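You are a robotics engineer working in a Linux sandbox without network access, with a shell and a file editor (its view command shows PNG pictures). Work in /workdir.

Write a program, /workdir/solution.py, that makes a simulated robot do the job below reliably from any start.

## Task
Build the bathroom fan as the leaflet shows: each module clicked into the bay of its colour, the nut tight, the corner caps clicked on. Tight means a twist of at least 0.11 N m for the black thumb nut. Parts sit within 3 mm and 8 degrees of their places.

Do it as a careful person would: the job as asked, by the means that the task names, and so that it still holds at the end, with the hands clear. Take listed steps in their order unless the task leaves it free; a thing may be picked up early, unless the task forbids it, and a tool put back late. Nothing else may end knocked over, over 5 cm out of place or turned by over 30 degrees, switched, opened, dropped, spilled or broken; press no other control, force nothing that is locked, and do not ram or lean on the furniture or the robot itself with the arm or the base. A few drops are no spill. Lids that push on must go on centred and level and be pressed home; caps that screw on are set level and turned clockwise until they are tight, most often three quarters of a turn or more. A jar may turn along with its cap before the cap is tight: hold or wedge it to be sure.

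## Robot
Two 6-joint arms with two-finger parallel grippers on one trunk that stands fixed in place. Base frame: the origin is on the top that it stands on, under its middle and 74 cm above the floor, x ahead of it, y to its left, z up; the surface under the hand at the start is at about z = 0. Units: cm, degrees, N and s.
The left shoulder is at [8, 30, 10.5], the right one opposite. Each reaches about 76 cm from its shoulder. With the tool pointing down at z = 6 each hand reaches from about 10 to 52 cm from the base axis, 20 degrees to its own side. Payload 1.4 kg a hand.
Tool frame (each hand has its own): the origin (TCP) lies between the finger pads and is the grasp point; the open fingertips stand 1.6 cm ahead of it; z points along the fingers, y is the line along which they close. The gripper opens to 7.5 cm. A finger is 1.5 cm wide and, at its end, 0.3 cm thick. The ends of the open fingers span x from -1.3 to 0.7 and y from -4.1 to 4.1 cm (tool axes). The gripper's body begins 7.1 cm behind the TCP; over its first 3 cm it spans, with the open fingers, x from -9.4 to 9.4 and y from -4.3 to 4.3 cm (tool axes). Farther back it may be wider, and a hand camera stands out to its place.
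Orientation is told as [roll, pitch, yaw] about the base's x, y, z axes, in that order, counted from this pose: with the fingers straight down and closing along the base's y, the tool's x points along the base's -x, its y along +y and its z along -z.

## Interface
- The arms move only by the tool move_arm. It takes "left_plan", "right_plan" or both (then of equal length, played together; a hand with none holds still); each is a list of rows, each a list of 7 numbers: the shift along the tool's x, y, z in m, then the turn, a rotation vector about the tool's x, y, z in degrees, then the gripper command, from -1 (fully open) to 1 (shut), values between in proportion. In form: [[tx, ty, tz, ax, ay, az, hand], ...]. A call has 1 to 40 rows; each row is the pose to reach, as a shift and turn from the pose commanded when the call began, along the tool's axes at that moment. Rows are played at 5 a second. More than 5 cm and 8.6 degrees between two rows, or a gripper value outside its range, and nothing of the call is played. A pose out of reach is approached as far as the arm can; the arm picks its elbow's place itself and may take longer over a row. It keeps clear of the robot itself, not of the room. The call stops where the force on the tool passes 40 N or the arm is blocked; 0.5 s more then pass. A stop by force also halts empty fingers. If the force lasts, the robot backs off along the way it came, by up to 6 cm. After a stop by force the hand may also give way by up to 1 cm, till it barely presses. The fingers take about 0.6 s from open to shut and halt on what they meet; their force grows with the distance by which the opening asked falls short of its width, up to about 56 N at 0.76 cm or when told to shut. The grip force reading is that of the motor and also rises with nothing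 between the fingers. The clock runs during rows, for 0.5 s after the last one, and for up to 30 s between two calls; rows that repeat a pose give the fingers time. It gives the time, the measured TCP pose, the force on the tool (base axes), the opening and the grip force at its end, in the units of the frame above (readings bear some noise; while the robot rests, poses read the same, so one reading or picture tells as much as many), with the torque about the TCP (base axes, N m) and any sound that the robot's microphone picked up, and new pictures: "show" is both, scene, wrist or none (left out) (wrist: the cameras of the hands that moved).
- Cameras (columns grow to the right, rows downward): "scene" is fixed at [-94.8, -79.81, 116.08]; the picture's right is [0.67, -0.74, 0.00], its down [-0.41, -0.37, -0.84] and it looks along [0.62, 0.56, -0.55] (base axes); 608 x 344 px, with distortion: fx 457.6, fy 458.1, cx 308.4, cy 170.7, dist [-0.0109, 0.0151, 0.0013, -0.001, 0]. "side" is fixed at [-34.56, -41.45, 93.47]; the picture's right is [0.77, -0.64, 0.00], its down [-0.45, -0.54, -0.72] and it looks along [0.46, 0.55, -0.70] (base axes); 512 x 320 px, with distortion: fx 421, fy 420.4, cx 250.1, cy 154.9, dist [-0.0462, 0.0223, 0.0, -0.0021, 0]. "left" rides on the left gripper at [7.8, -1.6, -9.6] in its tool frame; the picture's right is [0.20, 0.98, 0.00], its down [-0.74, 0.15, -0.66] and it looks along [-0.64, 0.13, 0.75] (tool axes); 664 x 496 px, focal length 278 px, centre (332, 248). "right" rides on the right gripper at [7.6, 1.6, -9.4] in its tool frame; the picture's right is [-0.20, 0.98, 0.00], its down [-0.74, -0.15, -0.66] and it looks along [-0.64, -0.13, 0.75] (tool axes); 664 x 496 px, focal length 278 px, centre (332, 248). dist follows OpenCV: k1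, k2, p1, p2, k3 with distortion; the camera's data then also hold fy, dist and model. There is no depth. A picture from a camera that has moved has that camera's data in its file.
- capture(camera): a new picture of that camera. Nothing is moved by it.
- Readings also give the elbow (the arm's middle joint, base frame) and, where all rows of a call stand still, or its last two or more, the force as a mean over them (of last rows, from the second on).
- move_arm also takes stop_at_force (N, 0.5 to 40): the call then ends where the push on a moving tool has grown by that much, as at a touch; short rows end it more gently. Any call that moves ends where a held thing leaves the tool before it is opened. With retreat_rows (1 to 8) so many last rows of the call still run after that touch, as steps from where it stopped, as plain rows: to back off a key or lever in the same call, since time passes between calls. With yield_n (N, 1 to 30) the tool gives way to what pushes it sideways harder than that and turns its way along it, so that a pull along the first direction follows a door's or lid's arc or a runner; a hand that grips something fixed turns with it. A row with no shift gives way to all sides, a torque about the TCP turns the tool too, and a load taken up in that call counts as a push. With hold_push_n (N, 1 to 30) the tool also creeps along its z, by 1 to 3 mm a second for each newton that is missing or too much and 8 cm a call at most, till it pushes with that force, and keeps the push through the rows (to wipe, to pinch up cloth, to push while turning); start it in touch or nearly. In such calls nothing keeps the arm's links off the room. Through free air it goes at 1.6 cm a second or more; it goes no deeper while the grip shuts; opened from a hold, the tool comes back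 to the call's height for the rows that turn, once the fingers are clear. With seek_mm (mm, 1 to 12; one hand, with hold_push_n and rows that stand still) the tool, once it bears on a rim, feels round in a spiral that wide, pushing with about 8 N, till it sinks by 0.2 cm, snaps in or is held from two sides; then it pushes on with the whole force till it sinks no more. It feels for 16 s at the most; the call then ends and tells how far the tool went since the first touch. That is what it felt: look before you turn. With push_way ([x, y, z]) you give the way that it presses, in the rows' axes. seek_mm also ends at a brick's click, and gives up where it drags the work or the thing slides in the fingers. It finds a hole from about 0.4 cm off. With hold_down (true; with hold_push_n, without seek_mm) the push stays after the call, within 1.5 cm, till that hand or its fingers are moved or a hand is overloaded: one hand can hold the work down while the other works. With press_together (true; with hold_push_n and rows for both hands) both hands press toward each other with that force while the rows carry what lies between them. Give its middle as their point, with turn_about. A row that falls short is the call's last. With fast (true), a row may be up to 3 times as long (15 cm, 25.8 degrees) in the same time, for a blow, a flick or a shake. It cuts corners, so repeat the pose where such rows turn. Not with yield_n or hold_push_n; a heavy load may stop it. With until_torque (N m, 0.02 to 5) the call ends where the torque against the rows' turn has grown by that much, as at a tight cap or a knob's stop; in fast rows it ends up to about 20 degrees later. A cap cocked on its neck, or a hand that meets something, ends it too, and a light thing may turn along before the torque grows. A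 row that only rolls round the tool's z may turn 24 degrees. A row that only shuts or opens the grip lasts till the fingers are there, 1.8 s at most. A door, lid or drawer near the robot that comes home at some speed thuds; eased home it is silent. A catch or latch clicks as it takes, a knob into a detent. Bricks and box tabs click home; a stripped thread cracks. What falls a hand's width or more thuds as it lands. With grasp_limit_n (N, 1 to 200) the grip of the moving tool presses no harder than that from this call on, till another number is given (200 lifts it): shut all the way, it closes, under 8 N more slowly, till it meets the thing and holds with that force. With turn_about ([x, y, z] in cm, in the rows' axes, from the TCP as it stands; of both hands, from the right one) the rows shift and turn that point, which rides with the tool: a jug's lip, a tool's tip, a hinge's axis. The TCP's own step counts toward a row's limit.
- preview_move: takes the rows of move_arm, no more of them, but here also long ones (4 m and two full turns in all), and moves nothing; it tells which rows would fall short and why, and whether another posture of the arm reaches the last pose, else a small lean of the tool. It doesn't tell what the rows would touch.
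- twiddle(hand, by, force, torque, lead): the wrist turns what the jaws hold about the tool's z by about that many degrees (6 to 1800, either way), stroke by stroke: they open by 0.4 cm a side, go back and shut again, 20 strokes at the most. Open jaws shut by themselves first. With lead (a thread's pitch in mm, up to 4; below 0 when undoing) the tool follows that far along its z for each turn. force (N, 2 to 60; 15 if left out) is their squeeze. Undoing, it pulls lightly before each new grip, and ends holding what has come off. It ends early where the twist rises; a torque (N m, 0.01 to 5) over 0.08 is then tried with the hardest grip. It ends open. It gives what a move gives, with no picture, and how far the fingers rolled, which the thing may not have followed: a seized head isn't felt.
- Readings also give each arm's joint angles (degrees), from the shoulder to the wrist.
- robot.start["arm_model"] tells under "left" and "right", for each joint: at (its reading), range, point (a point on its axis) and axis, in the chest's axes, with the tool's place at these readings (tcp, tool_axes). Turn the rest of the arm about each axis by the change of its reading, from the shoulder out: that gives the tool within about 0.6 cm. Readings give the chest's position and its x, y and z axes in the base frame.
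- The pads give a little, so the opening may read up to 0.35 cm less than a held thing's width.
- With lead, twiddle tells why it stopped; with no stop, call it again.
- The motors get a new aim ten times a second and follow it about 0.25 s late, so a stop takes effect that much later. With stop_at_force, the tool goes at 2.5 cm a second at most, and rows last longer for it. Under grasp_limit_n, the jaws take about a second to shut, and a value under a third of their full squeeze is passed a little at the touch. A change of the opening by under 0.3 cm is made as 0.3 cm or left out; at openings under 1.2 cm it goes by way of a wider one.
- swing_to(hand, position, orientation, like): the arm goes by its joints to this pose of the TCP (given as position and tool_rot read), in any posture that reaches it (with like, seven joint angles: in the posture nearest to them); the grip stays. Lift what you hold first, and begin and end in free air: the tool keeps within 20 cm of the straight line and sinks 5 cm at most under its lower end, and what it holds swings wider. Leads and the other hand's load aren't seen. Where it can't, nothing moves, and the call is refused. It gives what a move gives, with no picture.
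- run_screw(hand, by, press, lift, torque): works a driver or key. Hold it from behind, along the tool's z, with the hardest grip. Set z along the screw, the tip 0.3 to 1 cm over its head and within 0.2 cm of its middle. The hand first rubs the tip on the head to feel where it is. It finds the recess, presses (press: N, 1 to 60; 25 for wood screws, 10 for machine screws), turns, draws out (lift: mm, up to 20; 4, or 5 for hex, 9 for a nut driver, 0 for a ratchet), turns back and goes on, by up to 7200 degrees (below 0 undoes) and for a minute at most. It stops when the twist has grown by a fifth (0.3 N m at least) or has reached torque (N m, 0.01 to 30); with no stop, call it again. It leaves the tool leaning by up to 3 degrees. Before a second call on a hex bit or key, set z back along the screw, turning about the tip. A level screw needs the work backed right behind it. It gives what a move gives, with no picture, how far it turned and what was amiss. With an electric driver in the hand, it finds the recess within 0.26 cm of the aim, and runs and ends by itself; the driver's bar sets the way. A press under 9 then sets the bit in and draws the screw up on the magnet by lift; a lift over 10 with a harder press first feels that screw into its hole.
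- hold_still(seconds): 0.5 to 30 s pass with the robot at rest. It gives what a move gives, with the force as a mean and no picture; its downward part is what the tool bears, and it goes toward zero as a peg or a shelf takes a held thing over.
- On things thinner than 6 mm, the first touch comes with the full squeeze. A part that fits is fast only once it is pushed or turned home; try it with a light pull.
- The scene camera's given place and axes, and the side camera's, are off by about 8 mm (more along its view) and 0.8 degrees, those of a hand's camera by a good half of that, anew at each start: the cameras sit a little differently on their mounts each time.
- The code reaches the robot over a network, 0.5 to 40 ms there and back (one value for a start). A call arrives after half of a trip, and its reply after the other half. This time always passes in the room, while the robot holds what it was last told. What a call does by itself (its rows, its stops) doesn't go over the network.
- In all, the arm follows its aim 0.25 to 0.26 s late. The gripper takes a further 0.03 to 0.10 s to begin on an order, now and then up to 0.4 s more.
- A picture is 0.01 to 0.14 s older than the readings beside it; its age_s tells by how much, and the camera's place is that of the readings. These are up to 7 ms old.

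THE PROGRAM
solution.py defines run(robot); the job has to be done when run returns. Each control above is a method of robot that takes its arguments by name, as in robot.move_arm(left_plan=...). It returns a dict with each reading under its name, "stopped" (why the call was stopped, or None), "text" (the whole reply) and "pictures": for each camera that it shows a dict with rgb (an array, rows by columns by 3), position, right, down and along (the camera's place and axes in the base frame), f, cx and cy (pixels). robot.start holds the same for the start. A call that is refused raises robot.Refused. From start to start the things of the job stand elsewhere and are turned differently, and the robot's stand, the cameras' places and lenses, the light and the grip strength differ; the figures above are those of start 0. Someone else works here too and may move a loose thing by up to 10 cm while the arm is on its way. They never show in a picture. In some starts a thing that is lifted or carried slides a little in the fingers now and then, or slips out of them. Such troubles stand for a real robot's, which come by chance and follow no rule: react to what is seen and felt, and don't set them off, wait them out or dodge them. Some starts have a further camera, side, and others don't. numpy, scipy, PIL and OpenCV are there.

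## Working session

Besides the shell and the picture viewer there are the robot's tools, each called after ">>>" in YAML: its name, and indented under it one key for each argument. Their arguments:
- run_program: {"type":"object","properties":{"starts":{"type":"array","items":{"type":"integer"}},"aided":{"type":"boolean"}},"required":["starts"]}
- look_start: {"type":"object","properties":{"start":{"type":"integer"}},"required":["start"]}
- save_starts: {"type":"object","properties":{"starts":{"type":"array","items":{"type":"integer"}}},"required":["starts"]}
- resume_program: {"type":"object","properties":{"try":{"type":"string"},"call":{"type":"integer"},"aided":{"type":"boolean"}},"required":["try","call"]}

Start 0 reads:
clock: 0.0
left_position: [39.82, 29.51, 10.92]
left_tool_rot: [-0.6, 0.7, 0.1]
left_force: [-0.2, -0.2, -0.1]
left_ft_torque: [-0.05, -0.01, 0.0]
left_width: 7.5
left_grip_force: 0.1
left_joint angles: [0.5, 25.3, 0.0, 77.2, 78.1, 89.4, 0.6]
left_elbow: [19.29, 29.9, 34.41]
right_position: [38.9, -22.14, 12.74]
right_tool_rot: [-0.3, 0.1, 0.1]
right_force: [-0.9, -0.5, -0.1]
right_ft_torque: [0.0, 0.0, 0.01]
right_width: 7.5
right_grip_force: 0.1
right_joint angles: [12.0, 24.8, 0.0, 73.7, 81.6, 90.2, 11.9]
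right_elbow: [18.79, -27.3, 34.51]
chest position: [-0.0, -0.01, 10.52]
chest axes: [[1.0, 0.0, 0.0], [0.0, 1.0, 0.0], [0.0, 0.0, 1.0]]
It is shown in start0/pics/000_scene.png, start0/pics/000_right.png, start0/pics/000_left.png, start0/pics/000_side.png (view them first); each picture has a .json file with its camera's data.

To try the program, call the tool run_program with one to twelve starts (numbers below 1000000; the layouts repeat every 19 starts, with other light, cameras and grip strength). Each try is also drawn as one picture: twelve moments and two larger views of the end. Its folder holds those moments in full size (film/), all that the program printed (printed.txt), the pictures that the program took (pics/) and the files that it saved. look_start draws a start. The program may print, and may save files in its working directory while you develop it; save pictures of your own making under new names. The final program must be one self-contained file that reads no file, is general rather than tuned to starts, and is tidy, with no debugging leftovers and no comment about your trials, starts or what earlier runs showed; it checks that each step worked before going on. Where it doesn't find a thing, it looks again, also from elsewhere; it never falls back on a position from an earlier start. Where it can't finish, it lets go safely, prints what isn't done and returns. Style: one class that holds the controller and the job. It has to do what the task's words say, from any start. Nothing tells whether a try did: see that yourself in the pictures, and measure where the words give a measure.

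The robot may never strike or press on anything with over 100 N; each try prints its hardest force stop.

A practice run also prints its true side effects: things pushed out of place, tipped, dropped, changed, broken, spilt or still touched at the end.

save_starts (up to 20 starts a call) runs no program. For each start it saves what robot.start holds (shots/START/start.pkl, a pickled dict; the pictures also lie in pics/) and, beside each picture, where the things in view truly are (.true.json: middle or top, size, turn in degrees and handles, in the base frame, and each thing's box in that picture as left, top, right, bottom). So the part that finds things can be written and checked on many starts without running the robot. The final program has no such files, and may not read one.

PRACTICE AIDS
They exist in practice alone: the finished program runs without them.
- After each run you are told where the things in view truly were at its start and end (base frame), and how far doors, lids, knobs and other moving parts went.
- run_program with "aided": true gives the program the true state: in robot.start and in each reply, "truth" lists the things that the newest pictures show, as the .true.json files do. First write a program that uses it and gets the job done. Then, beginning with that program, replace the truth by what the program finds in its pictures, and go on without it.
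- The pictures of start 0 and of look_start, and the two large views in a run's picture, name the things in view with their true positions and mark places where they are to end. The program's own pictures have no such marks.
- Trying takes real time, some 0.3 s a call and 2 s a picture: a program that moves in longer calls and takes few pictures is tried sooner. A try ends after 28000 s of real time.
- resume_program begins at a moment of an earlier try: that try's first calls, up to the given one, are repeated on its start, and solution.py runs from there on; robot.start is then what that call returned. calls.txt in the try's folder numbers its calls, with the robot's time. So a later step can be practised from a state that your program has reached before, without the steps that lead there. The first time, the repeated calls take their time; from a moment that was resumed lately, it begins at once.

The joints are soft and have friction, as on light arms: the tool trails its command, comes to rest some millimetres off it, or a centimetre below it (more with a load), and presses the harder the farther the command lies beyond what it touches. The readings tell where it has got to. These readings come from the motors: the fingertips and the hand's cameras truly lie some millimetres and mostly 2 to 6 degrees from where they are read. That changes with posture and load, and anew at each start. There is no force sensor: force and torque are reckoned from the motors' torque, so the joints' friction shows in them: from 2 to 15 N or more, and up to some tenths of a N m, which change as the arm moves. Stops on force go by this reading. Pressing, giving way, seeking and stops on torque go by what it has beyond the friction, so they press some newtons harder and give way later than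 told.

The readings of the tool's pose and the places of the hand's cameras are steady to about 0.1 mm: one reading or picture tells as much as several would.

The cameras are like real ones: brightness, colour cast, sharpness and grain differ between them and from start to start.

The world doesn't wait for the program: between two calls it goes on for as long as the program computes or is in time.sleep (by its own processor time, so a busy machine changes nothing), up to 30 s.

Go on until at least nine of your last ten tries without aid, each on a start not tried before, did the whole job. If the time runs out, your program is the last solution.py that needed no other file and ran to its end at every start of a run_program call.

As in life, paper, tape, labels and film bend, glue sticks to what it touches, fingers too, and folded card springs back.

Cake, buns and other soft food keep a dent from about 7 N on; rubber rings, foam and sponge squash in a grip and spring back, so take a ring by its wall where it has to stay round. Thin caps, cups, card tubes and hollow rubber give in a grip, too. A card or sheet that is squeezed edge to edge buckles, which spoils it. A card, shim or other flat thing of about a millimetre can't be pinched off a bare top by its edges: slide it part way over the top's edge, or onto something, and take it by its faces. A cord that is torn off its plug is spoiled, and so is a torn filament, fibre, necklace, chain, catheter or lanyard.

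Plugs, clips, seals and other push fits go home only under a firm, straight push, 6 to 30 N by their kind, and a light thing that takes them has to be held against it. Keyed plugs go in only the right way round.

```bash
cd /workdir; ls -laR . | head -50; for f in start0/pics/*.json; do echo $f; cat $f; echo; done; nproc; free -g; python3 -V; python3 -c "import cv2, scipy, numpy; print(cv2.__version__, scipy.__version__, numpy.__version__)"; pip list 2>/dev/null
```

```text
.:
total 16
drwxr-xr-x  4 agent agent 4096 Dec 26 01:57 .
drwxr-xr-x 22 root  root  4096 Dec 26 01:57 ..
drwxr-xr-x  2 agent agent 4096 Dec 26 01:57 pics
drwxr-xr-x  3 agent agent 4096 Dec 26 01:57 start0

./pics:
total 8
drwxr-xr-x 2 agent agent 4096 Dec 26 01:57 .
drwxr-xr-x 4 agent agent 4096 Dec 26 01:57 ..

./start0:
total 12
drwxr-xr-x 3 agent agent 4096 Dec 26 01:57 .
drwxr-xr-x 4 agent agent 4096 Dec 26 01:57 ..
drwxr-xr-x 2 agent agent 4096 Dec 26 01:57 pics

./start0/pics:
total 1456
drwxr-xr-x 2 agent agent   4096 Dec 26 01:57 .
drwxr-xr-x 3 agent agent   4096 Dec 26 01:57 ..
-rw-r--r-- 1 agent agent    192 Jan  1  1970 000_left.json
-rw-r--r-- 1 agent agent 480578 Jan  1  1970 000_left.png
-rw-r--r-- 1 agent agent    197 Jan  1  1970 000_right.json
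-rw-r--r-- 1 agent agent 397054 Jan  1  1970 000_right.png
-rw-r--r-- 1 agent agent    273 Jan  1  1970 000_scene.json
-rw-r--r-- 1 agent agent 302431 Jan  1  1970 000_scene.png
-rw-r--r-- 1 agent agent    272 Jan  1  1970 000_side.json
-rw-r--r-- 1 agent agent 279523 Jan  1  1970 000_side.png
start0/pics/000_left.json
{"position": [32.11, 27.9, 20.6], "right": [-0.204, 0.979, -0.0068], "down": [0.7476, 0.1603, 0.6445], "along": [0.6321, 0.1264, -0.7645], "f": 278.4, "cx": 332.0, "cy": 248.0, "age_s": 0.093}
start0/pics/000_right.json
{"position": [31.37, -20.63, 22.1], "right": [0.2016, 0.9795, -0.0054], "down": [0.7416, -0.1491, 0.6541], "along": [0.6399, -0.1358, -0.7564], "f": 278.4, "cx": 332.0, "cy": 248.0, "age_s": 0.119}
start0/pics/000_scene.json
{"position": [-94.8, -79.81, 116.08], "right": [0.6739, -0.7389, 0.0], "down": [-0.4064, -0.3706, -0.8352], "along": [0.6171, 0.5628, -0.55], "f": 457.6, "cx": 308.4, "cy": 170.7, "fy": 458.1, "dist": [-0.0109, 0.0151, 0.0013, -0.001, 0], "model": "radial", "age_s": 0.115}
start0/pics/000_side.json
{"position": [-34.56, -41.45, 93.47], "right": [0.7702, -0.6378, 0.0], "down": [-0.4456, -0.5382, -0.7154], "along": [0.4562, 0.551, -0.6988], "f": 421.0, "cx": 250.1, "cy": 154.9, "fy": 420.4, "dist": [-0.0462, 0.0223, 0.0, -0.0021, 0], "model": "radial", "age_s": 0.117}
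2
               total        used        free      shared  buff/cache   available
Mem:               3           0           3           0           0           3
Swap:              0           0           0
Python 3.13.15
4.12.0 1.16.1 2.3.5
```

View /workdir/start0/pics/000_scene.png

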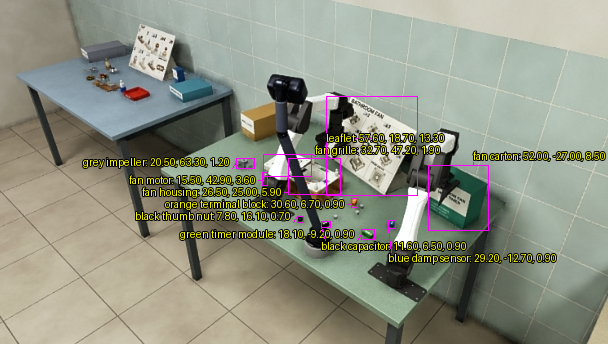

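View /workdir/start0/pics/000_right.png

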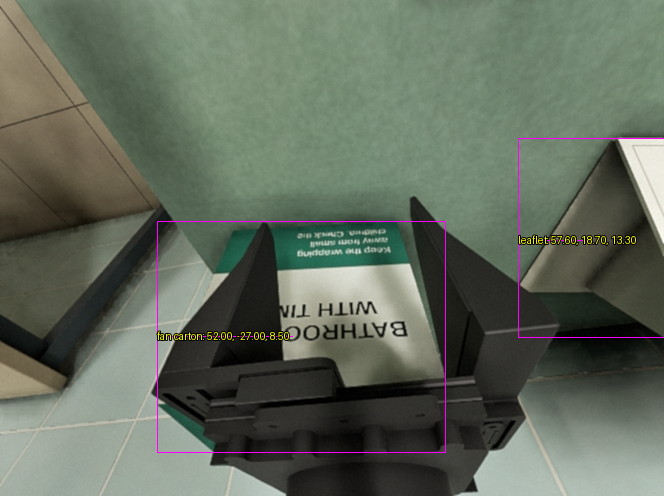

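View /workdir/start0/pics/000_left.png

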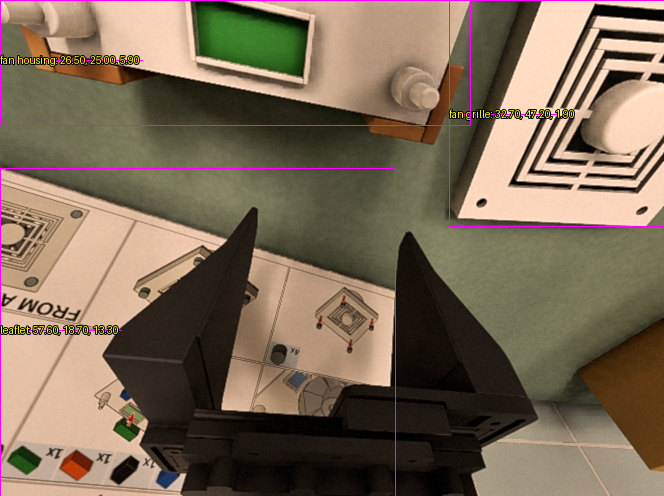

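View /workdir/start0/pics/000_side.png

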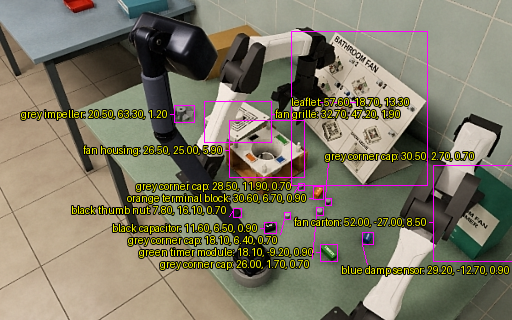

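>>> save_starts:
  starts: [0,1,2,3,4,5,6,7,8,9,10,11,12,13,14,15,16,17,18]

```text
shots/0: start.pkl, pics/000_scene.true.json, pics/000_right.true.json, pics/000_left.true.json, pics/000_side.true.json
shots/1: start.pkl, pics/000_scene.true.json, pics/000_right.true.json, pics/000_left.true.json
shots/2: start.pkl, pics/000_scene.true.json, pics/000_right.true.json, pics/000_left.true.json, pics/000_side.true.json
shots/3: start.pkl, pics/000_scene.true.json, pics/000_right.true.json, pics/000_left.true.json
shots/4: start.pkl, pics/000_scene.true.json, pics/000_right.true.json, pics/000_left.true.json
shots/5: start.pkl, pics/000_scene.true.json, pics/000_right.true.json, pics/000_left.true.json, pics/000_side.true.json
shots/6: start.pkl, pics/000_scene.true.json, pics/000_right.true.json, pics/000_left.true.json
shots/7: start.pkl, pics/000_scene.true.json, pics/000_right.true.json, pics/000_left.true.json
shots/8: start.pkl, pics/000_scene.true.json, pics/000_right.true.json, pics/000_left.true.json
shots/9: start.pkl, pics/000_scene.true.json, pics/000_right.true.json, pics/000_left.true.json, pics/000_side.true.json
shots/10: start.pkl, pics/000_scene.true.json, pics/000_right.true.json, pics/000_left.true.json, pics/000_side.true.json
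shots/11: start.pkl, pics/000_scene.true.json, pics/000_right.true.json, pics/000_left.true.json, pics/000_side.true.json
shots/12: start.pkl, pics/000_scene.true.json, pics/000_right.true.json, pics/000_left.true.json, pics/000_side.true.json
shots/13: start.pkl, pics/000_scene.true.json, pics/000_right.true.json, pics/000_left.true.json, pics/000_side.true.json
shots/14: start.pkl, pics/000_scene.true.json, pics/000_right.true.json, pics/000_left.true.json, pics/000_side.true.json
shots/15: start.pkl, pics/000_scene.true.json, pics/000_right.true.json, pics/000_left.true.json
shots/16: start.pkl, pics/000_scene.true.json, pics/000_right.true.json, pics/000_left.true.json
shots/17: start.pkl, pics/000_scene.true.json, pics/000_right.true.json, pics/000_left.true.json, pics/000_side.true.json
shots/18: start.pkl, pics/000_scene.true.json, pics/000_right.true.json, pics/000_left.true.json
```

```bash
cd /workdir; ls -R shots/0; for f in shots/0/pics/*.true.json; do echo $f; cat $f; echo; done; python3 -c "
import pickle
d=pickle.load(open('shots/0/start.pkl','rb'))
for k,v in d.items():
    if k=='pictures':
        for c,p in v.items(): print(c,{a:(b.shape if a=='rgb' else b) for a,b in p.items()})
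    else: print(k,repr(v))
"; which gcc g++ cc; python3 -c "import torch"; python3 -c "import sklearn"; python3 -c "import matplotlib"; python3 -c "import mujoco"; python3 -c "import numba"
```

```text
shots/0:
pics
start.pkl

shots/0/pics:
000_left.json
000_left.png
000_left.true.json
000_right.json
000_right.png
000_right.true.json
000_scene.json
000_scene.png
000_scene.true.json
000_side.json
000_side.png
000_side.true.json
shots/0/pics/000_left.true.json
{"time_s": 0.0, "things": [{"name": "fan motor", "centre": [15.5, 42.9, 3.6], "size": [4.9, 4.2, 7.2], "yaw": 175.0, "tilt": 0, "foot_top_z": [0.0, 7.2]}, {"name": "grey impeller", "centre": [20.5, 63.3, 1.2], "size": [8.3, 8.6, 2.4], "yaw": 104.0, "tilt": 0, "foot_top_z": [0.0, 2.4]}, {"name": "fan grille", "centre": [32.7, 47.2, 1.9], "size": [16.0, 16.0, 3.8], "yaw": -83.0, "tilt": 0, "foot_top_z": [0.0, 3.8], "box": [449, 0, 664, 226]}, {"name": "green timer module", "centre": [18.1, -9.2, 0.9], "size": [4.2, 1.8, 1.7], "yaw": -92.0, "tilt": 0, "foot_top_z": [0.0, 1.7]}, {"name": "orange terminal block", "centre": [30.6, 6.7, 0.9], "size": [3.2, 1.8, 1.7], "yaw": 16.0, "tilt": 0, "foot_top_z": [0.0, 1.7]}, {"name": "black capacitor", "centre": [11.6, 6.5, 0.9], "size": [1.8, 2.9, 1.7], "yaw": -110.0, "tilt": 0, "foot_top_z": [0.0, 1.7]}, {"name": "blue damp sensor", "centre": [29.2, -12.7, 0.9], "size": [1.8, 2.4, 1.7], "yaw": -71.0, "tilt": 0, "foot_top_z": [0.0, 1.7]}, {"name": "black thumb nut", "centre": [7.8, 16.1, 0.7], "size": [2.2, 2.2, 1.4], "yaw": 176.0, "tilt": 0, "foot_top_z": [0.0, 1.4]}, {"name": "grey corner cap", "centre": [18.1, 6.4, 0.7], "size": [1.6, 1.6, 1.4], "yaw": -106.0, "tilt": 0, "foot_top_z": [0.0, 1.4]}, {"name": "grey corner cap", "centre": [26.0, 1.7, 0.7], "size": [1.6, 1.6, 1.4],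 "yaw": 71.0, "tilt": 0, "foot_top_z": [0.0, 1.4]}, {"name": "grey corner cap", "centre": [30.5, 2.7, 0.7], "size": [1.6, 1.6, 1.4], "yaw": -82.0, "tilt": 0, "foot_top_z": [0.0, 1.4]}, {"name": "grey corner cap", "centre": [28.5, 11.9, 0.7], "size": [1.6, 1.6, 1.4], "yaw": 161.0, "tilt": 0, "foot_top_z": [0.0, 1.4]}, {"name": "fan carton", "centre": [52.0, -27.0, 8.5], "size": [17.0, 11.0, 17.0], "yaw": -99.0, "tilt": 0, "foot_top_z": [0.0, 17.0]}, {"name": "fan housing", "centre": [26.5, 25.0, 5.9], "size": [16.0, 16.0, 9.8], "yaw": -90.0, "tilt": 0, "foot_top_z": [1.0, 10.8], "box": [0, 0, 470, 125]}, {"name": "leaflet", "centre": [57.6, 18.7, 13.3], "size": [42.0, 19.3, 26.5], "yaw": -103.0, "tilt": 0, "foot_top_z": [0.0, 26.5], "box": [0, 168, 395, 496]}]}
shots/0/pics/000_right.true.json
{"time_s": 0.0, "things": [{"name": "fan motor", "centre": [15.5, 42.9, 3.6], "size": [4.9, 4.2, 7.2], "yaw": 175.0, "tilt": 0, "foot_top_z": [0.0, 7.2]}, {"name": "grey impeller", "centre": [20.5, 63.3, 1.2], "size": [8.3, 8.6, 2.4], "yaw": 104.0, "tilt": 0, "foot_top_z": [0.0, 2.4]}, {"name": "fan grille", "centre": [32.7, 47.2, 1.9], "size": [16.0, 16.0, 3.8], "yaw": -83.0, "tilt": 0, "foot_top_z": [0.0, 3.8]}, {"name": "green timer module", "centre": [18.1, -9.2, 0.9], "size": [4.2, 1.8, 1.7], "yaw": -92.0, "tilt": 0, "foot_top_z": [0.0, 1.7]}, {"name": "orange terminal block", "centre": [30.6, 6.7, 0.9], "size": [3.2, 1.8, 1.7], "yaw": 16.0, "tilt": 0, "foot_top_z": [0.0, 1.7]}, {"name": "black capacitor", "centre": [11.6, 6.5, 0.9], "size": [1.8, 2.9, 1.7], "yaw": -110.0, "tilt": 0, "foot_top_z": [0.0, 1.7]}, {"name": "blue damp sensor", "centre": [29.2, -12.7, 0.9], "size": [1.8, 2.4, 1.7], "yaw": -71.0, "tilt": 0, "foot_top_z": [0.0, 1.7]}, {"name": "black thumb nut", "centre":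 [7.8, 16.1, 0.7], "size": [2.2, 2.2, 1.4], "yaw": 176.0, "tilt": 0, "foot_top_z": [0.0, 1.4]}, {"name": "grey corner cap", "centre": [18.1, 6.4, 0.7], "size": [1.6, 1.6, 1.4], "yaw": -106.0, "tilt": 0, "foot_top_z": [0.0, 1.4]}, {"name": "grey corner cap", "centre": [26.0, 1.7, 0.7], "size": [1.6, 1.6, 1.4], "yaw": 71.0, "tilt": 0, "foot_top_z": [0.0, 1.4]}, {"name": "grey corner cap", "centre": [30.5, 2.7, 0.7], "size": [1.6, 1.6, 1.4], "yaw": -82.0, "tilt": 0, "foot_top_z": [0.0, 1.4]}, {"name": "grey corner cap", "centre": [28.5, 11.9, 0.7], "size": [1.6, 1.6, 1.4], "yaw": 161.0, "tilt": 0, "foot_top_z": [0.0, 1.4]}, {"name": "fan carton", "centre": [52.0, -27.0, 8.5], "size": [17.0, 11.0, 17.0], "yaw": -99.0, "tilt": 0, "foot_top_z": [0.0, 17.0], "box": [157, 221, 445, 452]}, {"name": "fan housing", "centre": [26.5, 25.0, 5.9], "size": [16.0, 16.0, 9.8], "yaw": -90.0, "tilt": 0, "foot_top_z": [1.0, 10.8]}, {"name": "leaflet", "centre": [57.6, 18.7, 13.3], "size": [42.0, 19.3, 26.5], "yaw": -103.0, "tilt": 0, "foot_top_z": [0.0, 26.5], "box": [518, 138, 664, 337]}]}
shots/0/pics/000_scene.true.json
{"time_s": 0.0, "things": [{"name": "fan motor", "centre": [15.5, 42.9, 3.6], "size": [4.9, 4.2, 7.2], "yaw": 175.0, "tilt": 0, "foot_top_z": [0.0, 7.2], "box": [262, 172, 267, 185]}, {"name": "grey impeller", "centre": [20.5, 63.3, 1.2], "size": [8.3, 8.6, 2.4], "yaw": 104.0, "tilt": 0, "foot_top_z": [0.0, 2.4], "box": [236, 158, 254, 168]}, {"name": "fan grille", "centre": [32.7, 47.2, 1.9], "size": [16.0, 16.0, 3.8], "yaw": -83.0, "tilt": 0, "foot_top_z": [0.0, 3.8], "box": [263, 154, 311, 176]}, {"name": "green timer module", "centre": [18.1, -9.2, 0.9], "size": [4.2, 1.8, 1.7], "yaw": -92.0, "tilt": 0, "foot_top_z": [0.0, 1.7], "box": [361, 229, 374, 239]}, {"name": "orange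 terminal block", "centre": [30.6, 6.7, 0.9], "size": [3.2, 1.8, 1.7], "yaw": 16.0, "tilt": 0, "foot_top_z": [0.0, 1.7], "box": [351, 198, 357, 207]}, {"name": "black capacitor", "centre": [11.6, 6.5, 0.9], "size": [1.8, 2.9, 1.7], "yaw": -110.0, "tilt": 0, "foot_top_z": [0.0, 1.7], "box": [321, 221, 330, 227]}, {"name": "blue damp sensor", "centre": [29.2, -12.7, 0.9], "size": [1.8, 2.4, 1.7], "yaw": -71.0, "tilt": 0, "foot_top_z": [0.0, 1.7], "box": [388, 220, 395, 228]}, {"name": "black thumb nut", "centre": [7.8, 16.1, 0.7], "size": [2.2, 2.2, 1.4], "yaw": 176.0, "tilt": 0, "foot_top_z": [0.0, 1.4], "box": [297, 216, 303, 222]}, {"name": "grey corner cap", "centre": [18.1, 6.4, 0.7], "size": [1.6, 1.6, 1.4], "yaw": -106.0, "tilt": 0, "foot_top_z": [0.0, 1.4]}, {"name": "grey corner cap", "centre": [26.0, 1.7, 0.7], "size": [1.6, 1.6, 1.4], "yaw": 71.0, "tilt": 0, "foot_top_z": [0.0, 1.4]}, {"name": "grey corner cap", "centre": [30.5, 2.7, 0.7], "size": [1.6, 1.6, 1.4], "yaw": -82.0, "tilt": 0, "foot_top_z": [0.0, 1.4]}, {"name": "grey corner cap", "centre": [28.5, 11.9, 0.7], "size": [1.6, 1.6, 1.4], "yaw": 161.0, "tilt": 0, "foot_top_z": [0.0, 1.4]}, {"name": "fan carton", "centre": [52.0, -27.0, 8.5], "size": [17.0, 11.0, 17.0], "yaw": -99.0, "tilt": 0, "foot_top_z": [0.0, 17.0], "box": [428, 165, 488, 230]}, {"name": "fan housing", "centre": [26.5, 25.0, 5.9], "size": [16.0, 16.0, 9.8], "yaw": -90.0, "tilt": 0, "foot_top_z": [1.0, 10.8], "box": [288, 158, 340, 194]}, {"name": "leaflet", "centre": [57.6, 18.7, 13.3], "size": [42.0, 19.3, 26.5], "yaw": -103.0, "tilt": 0, "foot_top_z": [0.0, 26.5], "box": [326, 96, 417, 195]}]}
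shots/0/pics/000_side.true.json
{"time_s": 0.0, "things": [{"name": "fan motor", "centre": [15.5, 42.9, 3.6], "size": [4.9, 4.2, 7.2], "yaw": 175.0, "tilt": 0, "foot_top_z": [0.0, 7.2]}, {"name": "grey impeller", "centre": [20.5, 63.3, 1.2], "size": [8.3, 8.6, 2.4], "yaw": 104.0, "tilt": 0, "foot_top_z": [0.0, 2.4], "box": [174, 105, 194, 122]}, {"name": "fan grille", "centre": [32.7, 47.2, 1.9], "size": [16.0, 16.0, 3.8], "yaw": -83.0, "tilt": 0, "foot_top_z": [0.0, 3.8], "box": [204, 101, 271, 142]}, {"name": "green timer module", "centre": [18.1, -9.2, 0.9], "size": [4.2, 1.8, 1.7], "yaw": -92.0, "tilt": 0, "foot_top_z": [0.0, 1.7], "box": [320, 244, 337, 261]}, {"name": "orange terminal block", "centre": [30.6, 6.7, 0.9], "size": [3.2, 1.8, 1.7], "yaw": 16.0, "tilt": 0, "foot_top_z": [0.0, 1.7], "box": [313, 186, 323, 199]}, {"name": "black capacitor", "centre": [11.6, 6.5, 0.9], "size": [1.8, 2.9, 1.7], "yaw": -110.0, "tilt": 0, "foot_top_z": [0.0, 1.7], "box": [264, 222, 276, 233]}, {"name": "blue damp sensor", "centre": [29.2, -12.7, 0.9], "size": [1.8, 2.4, 1.7], "yaw": -71.0, "tilt": 0, "foot_top_z": [0.0, 1.7], "box": [362, 232, 373, 244]}, {"name": "black thumb nut", "centre": [7.8, 16.1, 0.7], "size": [2.2, 2.2, 1.4], "yaw": 176.0, "tilt": 0, "foot_top_z": [0.0, 1.4], "box": [233, 208, 241, 217]}, {"name": "grey corner cap", "centre": [18.1, 6.4, 0.7], "size": [1.6, 1.6, 1.4], "yaw": -106.0, "tilt": 0, "foot_top_z": [0.0, 1.4], "box": [284, 212, 290, 219]}, {"name": "grey corner cap", "centre": [26.0, 1.7, 0.7], "size": [1.6, 1.6, 1.4], "yaw": 71.0, "tilt": 0, "foot_top_z": [0.0, 1.4], "box": [316, 207, 323, 215]}, {"name": "grey corner cap", "centre": [30.5, 2.7, 0.7], "size": [1.6, 1.6, 1.4], "yaw": -82.0, "tilt": 0, "foot_top_z": [0.0, 1.4], "box": [325, 198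, 331, 205]}, {"name": "grey corner cap", "centre": [28.5, 11.9, 0.7], "size": [1.6, 1.6, 1.4], "yaw": 161.0, "tilt": 0, "foot_top_z": [0.0, 1.4], "box": [298, 183, 304, 190]}, {"name": "fan carton", "centre": [52.0, -27.0, 8.5], "size": [17.0, 11.0, 17.0], "yaw": -99.0, "tilt": 0, "foot_top_z": [0.0, 17.0], "box": [433, 165, 517, 261]}, {"name": "fan housing", "centre": [26.5, 25.0, 5.9], "size": [16.0, 16.0, 9.8], "yaw": -90.0, "tilt": 0, "foot_top_z": [1.0, 10.8], "box": [229, 120, 304, 177]}, {"name": "leaflet", "centre": [57.6, 18.7, 13.3], "size": [42.0, 19.3, 26.5], "yaw": -103.0, "tilt": 0, "foot_top_z": [0.0, 26.5], "box": [291, 31, 427, 185]}]}
stopped None
text 'clock: 0.0\nleft_position: [39.82, 29.51, 10.92]\nleft_tool_rot: [-0.6, 0.7, 0.1]\nleft_force: [-0.2, -0.2, -0.1]\nleft_ft_torque: [-0.05, -0.01, 0.0]\nleft_width: 7.5\nleft_grip_force: 0.1\nleft_joint angles: [0.5, 25.3, 0.0, 77.2, 78.1, 89.4, 0.6]\nleft_elbow: [19.29, 29.9, 34.41]\nright_position: [38.9, -22.14, 12.74]\nright_tool_rot: [-0.3, 0.1, 0.1]\nright_force: [-0.9, -0.5, -0.1]\nright_ft_torque: [0.0, 0.0, 0.01]\nright_width: 7.5\nright_grip_force: 0.1\nright_joint angles: [12.0, 24.8, 0.0, 73.7, 81.6, 90.2, 11.9]\nright_elbow: [18.79, -27.3, 34.51]\nchest position: [-0.0, -0.01, 10.52]\nchest axes: [[1.0, 0.0, 0.0], [0.0, 1.0, 0.0], [0.0, 0.0, 1.0]]'
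clock 0.0
left_position [39.82, 29.51, 10.92]
left_tool_rot [-0.6, 0.7, 0.1]
left_force [-0.2, -0.2, -0.1]
left_ft_torque [-0.05, -0.01, 0.0]
left_width 7.5
left_grip_force 0.1
left_joint angles [0.5, 25.3, 0.0, 77.2, 78.1, 89.4, 0.6]
left_elbow [19.29, 29.9, 34.41]
right_position [38.9, -22.14, 12.74]
right_tool_rot [-0.3, 0.1, 0.1]
right_force [-0.9, -0.5, -0.1]
right_ft_torque [0.0, 0.0, 0.01]
right_width 7.5
right_grip_force 0.1
right_joint angles [12.0, 24.8, 0.0, 73.7, 81.6, 90.2, 11.9]
right_elbow [18.79, -27.3, 34.51]
chest position [-0.0, -0.01, 10.52]
chest axes [[1.0, 0.0, 0.0], [0.0, 1.0, 0.0], [0.0, 0.0, 1.0]]
scene {'position': array([-94.8 , -79.81, 116.08]), 'right': array([ 0.6739, -0.7389,  0.    ]), 'down': array([-0.4064, -0.3706, -0.8352]), 'along': array([ 0.6171,  0.5628, -0.55  ]), 'f': 457.6, 'cx': 308.4, 'cy': 170.7, 'fy': 458.1, 'dist': array([-0.0109,  0.0151,  0.0013, -0.001 ,  0.    ]), 'model': 'radial', 'age_s': 0.115, 'rgb': (344, 608, 3)}
right {'position': array([ 31.37, -20.63,  22.1 ]), 'right': array([ 0.2016,  0.9795, -0.0054]), 'down': array([ 0.7416, -0.1491,  0.6541]), 'along': array([ 0.6399, -0.1358, -0.7564]), 'f': 278.4, 'cx': 332.0, 'cy': 248.0, 'age_s': 0.119, 'rgb': (496, 664, 3)}
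left {'position': array([32.11, 27.9 , 20.6 ]), 'right': array([-0.204 ,  0.979 , -0.0068]), 'down': array([0.7476, 0.1603, 0.6445]), 'along': array([ 0.6321,  0.1264, -0.7645]), 'f': 278.4, 'cx': 332.0, 'cy': 248.0, 'age_s': 0.093, 'rgb': (496, 664, 3)}
side {'position': array([-34.56, -41.45,  93.47]), 'right': array([ 0.7702, -0.6378,  0.    ]), 'down': array([-0.4456, -0.5382, -0.7154]), 'along': array([ 0.4562,  0.551 , -0.6988]), 'f': 421.0, 'cx': 250.1, 'cy': 154.9, 'fy': 420.4, 'dist': array([-0.0462,  0.0223,  0.    , -0.0021,  0.    ]), 'model': 'radial', 'age_s': 0.117, 'rgb': (320, 512, 3)}
arm_model {'left': {'at': [0.48, 25.35, 0.0, 77.23, 78.14, 89.44, 0.61], 'range': [[-148.0, 173.0], [-88.0, 118.0], [0.0, 0.0], [2.0, 175.0], [-88.0, 88.0], [2.0, 178.0], [-118.0, 118.0]], 'point': [[6.0, 30.0, -4.09], [8.0, 29.98, 0.0], [8.0, 29.98, 0.0], [19.3, 29.89, 23.86], [44.52, 29.68, 24.38], [48.38, 29.65, 16.93], [44.38, 29.64, 13.45]], 'axis': [[0.0, 0.0, -1.0], [0.0084, 1.0, 0.0], [0.0, 0.0, 0.0], [0.0084, 1.0, 0.0], [0.0084, 1.0, 0.0], [0.9999, -0.0084, -0.0126], [0.0127, 0.0096, 0.9999]], 'slides': [False, False, False, False, False, False, False], 'tcp': [39.82, 29.51, 0.41], 'tool_axes': [[-0.9999, -0.0023, 0.0127], [-0.0024, 1.0, -0.0096], [-0.0127, -0.0096, -0.9999]]}, 'right': {'at': [12.01, 24.83, 0.0, 73.74, 81.63, 90.22, 11.87], 'range': [[-148.0, 173.0], [-88.0, 118.0], [0.0, 0.0], [2.0, 175.0], [-88.0, 88.0], [2.0, 178.0], [-118.0, 118.0]], 'point': [[6.0, -30.0, -4.09], [7.96, -29.58, 0.0], [7.96, -29.58, 0.0], [18.8, -27.28, 23.96], [43.37, -22.05, 26.25], [47.21, -21.24, 18.83], [43.34, -22.07, 15.32]], 'axis': [[0.0, 0.0, 1.0], [-0.208, 0.9781, 0.0], [0.0, 0.0, 0.0], [-0.208, 0.9781, 0.0], [-0.208, 0.9781, 0.0], [-0.9781, -0.208, 0.0034], [-0.0026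, -0.0044, -1.0]], 'slides': [False, False, False, False, False, False, False], 'tcp': [38.9, -22.14, 2.23], 'tool_axes': [[-1.0, -0.0024, 0.0026], [-0.0024, 1.0, -0.0044], [-0.0026, -0.0044, -1.0]]}}which: no gcc in (/usr/local/sbin:/usr/local/bin:/usr/sbin:/usr/bin:/sbin:/bin)
which: no g++ in (/usr/local/sbin:/usr/local/bin:/usr/sbin:/usr/bin:/sbin:/bin)
which: no cc in (/usr/local/sbin:/usr/local/bin:/usr/sbin:/usr/bin:/sbin:/bin)
Traceback (most recent call last):
  File "<string>", line 1, in <module>
    import torch
ModuleNotFoundError: No module named 'torch'
Traceback (most recent call last):
  File "<string>", line 1, in <module>
    import sklearn
ModuleNotFoundError: No module named 'sklearn'
Traceback (most recent call last):
  File "<string>", line 1, in <module>
    import matplotlib
ModuleNotFoundError: No module named 'matplotlib'
Traceback (most recent call last):
  File "<string>", line 1, in <module>
    import numba
ModuleNotFoundError: No module named 'numba'
```

```bash
cd /workdir; python3 -c "
import pickle,json
for s in range(19):
    d=pickle.load(open(f'shots/{s}/start.pkl','rb'))
    t=json.load(open(f'shots/{s}/pics/000_scene.true.json'))['things']
    print('== start',s,'L',d['left_position'],d['left_tool_rot'],'R',d['right_position'],d['right_tool_rot'],'chest',d['chest position'], 'sh',d['arm_model']['left']['point'][0],d['arm_model']['right']['point'][0])
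    print('   scene',d['pictures']['scene']['position'],d['pictures']['scene']['rgb'].shape, 'L',d['pictures']['left']['f'],d['pictures']['left']['rgb'].shape, 'R',d['pictures']['right']['f'], 'side' in d['pictures'] and d['pictures']['side']['position'])
    for x in t: print('    ',x['name'],x['centre'],x['size'],x['yaw'],x['tilt'], {k:v for k,v in x.items() if k not in ('name','centre','size','yaw','tilt','box','foot_top_z')} or '')
" > layouts.txt; head -120 layouts.txt
```

```text
== start 0 L [39.82, 29.51, 10.92] [-0.6, 0.7, 0.1] R [38.9, -22.14, 12.74] [-0.3, 0.1, 0.1] chest [-0.0, -0.01, 10.52] sh [6.0, 30.0, -4.09] [6.0, -30.0, -4.09]
   scene [-94.8  -79.81 116.08] (344, 608, 3) L 278.4 (496, 664, 3) R 278.4 [-34.56 -41.45  93.47]
     fan motor [15.5, 42.9, 3.6] [4.9, 4.2, 7.2] 175.0 0 
     grey impeller [20.5, 63.3, 1.2] [8.3, 8.6, 2.4] 104.0 0 
     fan grille [32.7, 47.2, 1.9] [16.0, 16.0, 3.8] -83.0 0 
     green timer module [18.1, -9.2, 0.9] [4.2, 1.8, 1.7] -92.0 0 
     orange terminal block [30.6, 6.7, 0.9] [3.2, 1.8, 1.7] 16.0 0 
     black capacitor [11.6, 6.5, 0.9] [1.8, 2.9, 1.7] -110.0 0 
     blue damp sensor [29.2, -12.7, 0.9] [1.8, 2.4, 1.7] -71.0 0 
     black thumb nut [7.8, 16.1, 0.7] [2.2, 2.2, 1.4] 176.0 0 
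     grey corner cap [18.1, 6.4, 0.7] [1.6, 1.6, 1.4] -106.0 0 
     grey corner cap [26.0, 1.7, 0.7] [1.6, 1.6, 1.4] 71.0 0 
     grey corner cap [30.5, 2.7, 0.7] [1.6, 1.6, 1.4] -82.0 0 
     grey corner cap [28.5, 11.9, 0.7] [1.6, 1.6, 1.4] 161.0 0 
     fan carton [52.0, -27.0, 8.5] [17.0, 11.0, 17.0] -99.0 0 
     fan housing [26.5, 25.0, 5.9] [16.0, 16.0, 9.8] -90.0 0 
     leaflet [57.6, 18.7, 13.3] [42.0, 19.3, 26.5] -103.0 0 
== start 1 L [39.44, 29.51, 12.05] [-0.5, 1.5, 0.2] R [38.81, -22.11, 12.61] [-0.3, 0.6, 0.2] chest [-0.01, -0.02, 10.51] sh [6.0, 30.0, -4.09] [6.0, -30.0, -4.09]
   scene [-10.3    4.6   62.07] (344, 608, 3) L 278.4 (496, 664, 3) R 278.4 False
     fan motor [12.3, 14.4, 3.6] [4.9, 4.2, 7.2] 134.0 0 
     grey impeller [22.3, 70.7, 1.2] [8.3, 8.6, 2.4] -177.0 0 
     fan grille [26.6, 51.1, 1.9] [16.0, 16.0, 3.8] -76.0 0 
     green timer module [42.0, 33.9, 0.9] [4.2, 1.8, 1.7] -145.0 0 
     orange terminal block [32.8, 5.2, 0.9] [3.2, 1.8, 1.7] -164.0 0 
     black capacitor [39.6, 5.2, 0.9] [1.8, 2.9, 1.7] 2.0 0 
     blue damp sensor [0.5, 19.5, 0.9] [1.8, 2.4, 1.7] -130.0 0 
     black thumb nut [37.7, 12.1, 0.7] [2.2, 2.2, 1.4] 112.0 0 
     grey corner cap [39.8, 0.0, 0.7] [1.6, 1.6, 1.4] 98.0 0 
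     grey corner cap [14.3, -1.0, 0.7] [1.6, 1.6, 1.4] 162.0 0 
     grey corner cap [25.8, 3.0, 0.7] [1.6, 1.6, 1.4] 105.0 0 
     grey corner cap [13.7, 8.1, 0.7] [1.6, 1.6, 1.4] 164.0 0 
     fan carton [52.0, -27.0, 8.5] [17.0, 11.0, 17.0] -99.0 0 
     fan housing [26.5, 25.0, 5.9] [16.0, 16.0, 9.8] -90.0 0 
     leaflet [58.7, 24.0, 13.3] [42.0, 19.3, 26.5] -96.0 0 
== start 2 L [39.58, 29.57, 11.95] [-0.4, 1.3, 0.1] R [38.79, -22.12, 12.55] [-0.3, 0.9, 0.2] chest [-0.01, 0.01, 10.51] sh [6.0, 30.0, -4.09] [6.0, -30.0, -4.09]
   scene [-8.92  3.   62.46] (344, 608, 3) L 278.4 (496, 664, 3) R 278.4 [  29.3  -127.37   58.51]
     fan motor [15.8, 53.5, 3.6] [4.9, 4.2, 7.2] -52.0 0 
     grey impeller [31.3, 62.2, 1.2] [8.3, 8.6, 2.4] 151.0 0 
     fan grille [31.7, 46.1, 1.9] [16.0, 16.0, 3.8] -92.0 0 
     green timer module [12.1, 13.5, 0.9] [4.2, 1.8, 1.7] -39.0 0 
     orange terminal block [22.6, -14.6, 0.9] [3.2, 1.8, 1.7] 123.0 0 
     black capacitor [28.3, 8.7, 0.9] [1.8, 2.9, 1.7] 29.0 0 
     blue damp sensor [37.8, -8.2, 0.9] [1.8, 2.4, 1.7] -156.0 0 
     black thumb nut [20.9, 0.3, 0.7] [2.2, 2.2, 1.4] 5.0 0 
     grey corner cap [41.8, 23.7, 0.7] [1.6, 1.6, 1.4] 30.0 0 
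     grey corner cap [33.7, 13.4, 0.7] [1.6, 1.6, 1.4] -75.0 0 
     grey corner cap [12.3, 26.0, 0.7] [1.6, 1.6, 1.4] -25.0 0 
     grey corner cap [37.7, 11.3, 0.7] [1.6, 1.6, 1.4] -82.0 0 
     fan carton [52.0, -27.0, 8.5] [17.0, 11.0, 17.0] -99.0 0 
     fan housing [26.5, 25.0, 5.9] [16.0, 16.0, 9.8] -90.0 0 
     leaflet [56.8, 24.8, 13.3] [42.0, 19.3, 26.5] -87.0 0 
== start 3 L [39.83, 29.57, 12.94] [-0.3, 0.6, 0.2] R [38.82, -22.22, 12.99] [-0.5, -0.6, 0.3] chest [-0.02, 0.01, 10.49] sh [6.0, 30.0, -4.09] [6.0, -30.0, -4.09]
   scene [-9.32  1.45 61.62] (344, 608, 3) L 278.4 (496, 664, 3) R 278.4 False
     grey impeller [23.3, 57.9, 1.2] [8.3, 8.6, 2.4] 55.0 0 
     fan grille [40.6, 49.0, 1.9] [16.0, 16.0, 3.8] -6.0 0 
     green timer module [23.8, 8.9, 0.9] [4.2, 1.8, 1.7] 21.0 0 
     orange terminal block [38.2, 4.2, 0.9] [3.2, 1.8, 1.7] 93.0 0 
     black capacitor [42.5, 18.5, 0.9] [1.8, 2.9, 1.7] -95.0 0 
     blue damp sensor [21.4, 1.0, 0.9] [1.8, 2.4, 1.7] 27.0 0 
     black thumb nut [37.1, 11.7, 0.7] [2.2, 2.2, 1.4] 70.0 0 
     grey corner cap [39.8, -12.5, 0.7] [1.6, 1.6, 1.4] 24.0 0 
     grey corner cap [38.7, 22.6, 0.7] [1.6, 1.6, 1.4] 89.0 0 
     grey corner cap [36.4, -8.7, 0.7] [1.6, 1.6, 1.4] 159.0 0 
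     grey corner cap [27.3, -6.8, 0.7] [1.6, 1.6, 1.4] 41.0 0 
     fan carton [52.0, -26.9, 8.5] [17.0, 11.0, 17.0] -99.0 0 
     fan housing [26.5, 25.0, 5.9] [16.0, 16.0, 9.8] -90.0 0 
     leaflet [62.0, 27.1, 13.3] [42.0, 19.3, 26.5] -90.0 0 
== start 4 L [39.81, 29.49, 12.21] [-0.6, 0.8, 0.0] R [38.99, -22.24, 12.77] [-0.4, -0.1, 0.0] chest [-0.0, -0.02, 10.51] sh [6.0, 30.0, -4.09] [6.0, -30.0, -4.09]
   scene [-9.32  2.67 61.96] (344, 608, 3) L 278.4 (496, 664, 3) R 278.4 False
     fan motor [26.0, 62.7, 3.6] [4.9, 4.2, 7.2] 150.0 0 
     grey impeller [14.8, 56.6, 1.2] [8.3, 8.6, 2.4] -118.0 0 
     fan grille [37.6, 46.5, 1.9] [16.0, 16.0, 3.8] 48.0 0 
     green timer module [13.4, 21.5, 0.9] [4.2, 1.8, 1.7] 39.0 0 
     orange terminal block [13.5, -13.2, 0.9] [3.2, 1.8, 1.7] 91.0 0 
     black capacitor [14.9, 12.2, 0.9] [1.8, 2.9, 1.7] -15.0 0 
     blue damp sensor [6.0, 10.8, 0.9] [1.8, 2.4, 1.7] 47.0 0 
     black thumb nut [22.9, 11.7, 0.7] [2.2, 2.2, 1.4] 54.0 0 
     grey corner cap [44.5, 23.6, 0.7] [1.6, 1.6, 1.4] 56.0 0 
     grey corner cap [39.8, 26.8, 0.7] [1.6, 1.6, 1.4] 14.0 0 
     grey corner cap [35.9, 8.6, 0.7] [1.6, 1.6, 1.4] 48.0 0 
     grey corner cap [29.4, 2.6, 0.7] [1.6, 1.6, 1.4] 77.0 0 
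     fan carton [52.0, -27.0, 8.5] [17.0, 11.0, 17.0] -99.0 0 
     fan housing [26.5, 25.0, 5.9] [16.0, 16.0, 9.8] -90.0 0 
     leaflet [61.2, 23.3, 13.3] [42.0, 19.3, 26.5] -89.0 0 
== start 5 L [39.67, 29.51, 11.29] [-0.5, 1.1, 0.0] R [38.71, -22.11, 11.94] [0.0, 1.9, 0.0] chest [-0.0, 0.01, 10.5] sh [6.0, 30.0, -4.09] [6.0, -30.0, -4.09]
   scene [-8.85 -1.94 62.17] (344, 608, 3) L 278.4 (496, 664, 3) R 278.4 [-97.15   1.8   83.19]
     fan motor [41.9, 17.9, 3.6] [4.9, 4.2, 7.2] -4.0 0 
     grey impeller [58.2, 11.9, 1.2] [8.3, 8.6, 2.4] 118.0 0 
     fan grille [57.7, -9.8, 1.9] [16.0, 16.0, 3.8] 106.0 0 
     green timer module [21.4, 14.5, 0.9] [4.2, 1.8, 1.7] 44.0 0 
     orange terminal block [29.8, -16.4, 0.9] [3.2, 1.8, 1.7] -96.0 0 
     black capacitor [48.3, 5.0, 0.9] [1.8, 2.9, 1.7] 67.0 0 
     blue damp sensor [4.5, 12.6, 0.9] [1.8, 2.4, 1.7] -131.0 0 
     black thumb nut [11.8, 11.8, 0.7] [2.2, 2.2, 1.4] 9.0 0 
     grey corner cap [4.3, -8.2, 0.7] [1.6, 1.6, 1.4] -164.0 0 
     grey corner cap [40.2, -9.0, 0.7] [1.6, 1.6, 1.4] 107.0 0 
     grey corner cap [21.6, 1.4, 0.7] [1.6, 1.6, 1.4] -103.0 0 
     grey corner cap [16.2, 24.3, 0.7] [1.6, 1.6, 1.4] -117.0 0 
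     leaflet [37.3, -34.8, 13.3] [42.0, 19.3, 26.5] -178.0 0 
     fan housing [35.0, 3.5, 5.9] [16.0, 16.0, 9.8] 180.0 0 
== start 6 L [39.76, 29.45, 10.8] [-0.6, 0.8, 0.0] R [38.86, -22.1, 12.42] [-0.2, 0.9, 0.3] chest [0.01, 0.01, 10.49] sh [6.0, 30.0, -4.09] [6.0, -30.0, -4.09]
   scene [-10.7    4.45  61.71] (344, 608, 3) L 278.4 (496, 664, 3) R 278.4 False
     fan motor [47.3, 57.0, 3.6] [4.9, 4.2, 7.2] 3.0 0 
     grey impeller [13.0, 69.6, 1.2] [8.3, 8.6, 2.4] 15.0 0 
     fan grille [31.4, 45.9, 1.9] [16.0, 16.0, 3.8] -108.0 0 
     green timer module [27.2, 4.3, 0.9] [4.2, 1.8, 1.7] 170.0 0 
     orange terminal block [40.2, -2.4, 0.9] [3.2, 1.8, 1.7] -52.0 0 
     black capacitor [18.6, 2.9, 0.9] [1.8, 2.9, 1.7] 69.0 0 
     blue damp sensor [28.9, -10.1, 0.9] [1.8, 2.4, 1.7] -138.0 0 
     black thumb nut [23.0, 8.9, 0.7] [2.2, 2.2, 1.4] -37.0 0 
     grey corner cap [33.5, 4.6, 0.7] [1.6, 1.6, 1.4] 16.0 0 
     grey corner cap [40.1, 12.6, 0.7] [1.6, 1.6, 1.4] -71.0 0 
     grey corner cap [33.3, -3.7, 0.7] [1.6, 1.6, 1.4] -104.0 0 
     grey corner cap [13.8, 7.8, 0.7] [1.6, 1.6, 1.4] -6.0 0 
     fan carton [52.0, -27.0, 8.5] [17.0, 11.0, 17.0] -99.0 0 
     fan housing [26.5, 25.0, 5.9] [16.0, 16.0, 9.8] -90.0 0 
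     leaflet [57.2, 15.4, 13.3] [42.0, 19.3, 26.5] -90.0 0 
== start 7 L [39.8, 29.47, 11.5] [-0.5, 0.7, 0.0] R [38.58, -22.13, 12.63] [0.0, 1.6, 0.1] chest [0.0, 0.01, 10.49] sh [6.0, 30.0, -4.09] [6.0, -30.0, -4.09]
   scene [-10.67   4.6   61.82] (344, 608, 3) L 278.4 (496, 664, 3) R 278.4 False
     fan motor [35.2, 63.9, 3.6] [4.9, 4.2, 7.2] -55.0 0 
```

```bash
cd /workdir; mkdir -p viz; python3 -c "
import cv2,numpy as np
ims=[]
for s in range(19):
    im=cv2.imread(f'shots/{s}/pics/000_scene.png'); im=cv2.resize(im,(608,344)); cv2.putText(im,str(s),(5,25),0,1,(0,0,255),2); ims.append(im)
ims.append(ims[0]*0)
cv2.imwrite('viz/scenes_a.png',np.vstack([np.hstack(ims[i*3:i*3+3]) for i in range(3)]))
cv2.imwrite('viz/scenes_b.png',np.vstack([np.hstack(ims[9+i*3:9+i*3+3]) for i in range(3)]))
"
```

```text
(no output)
```

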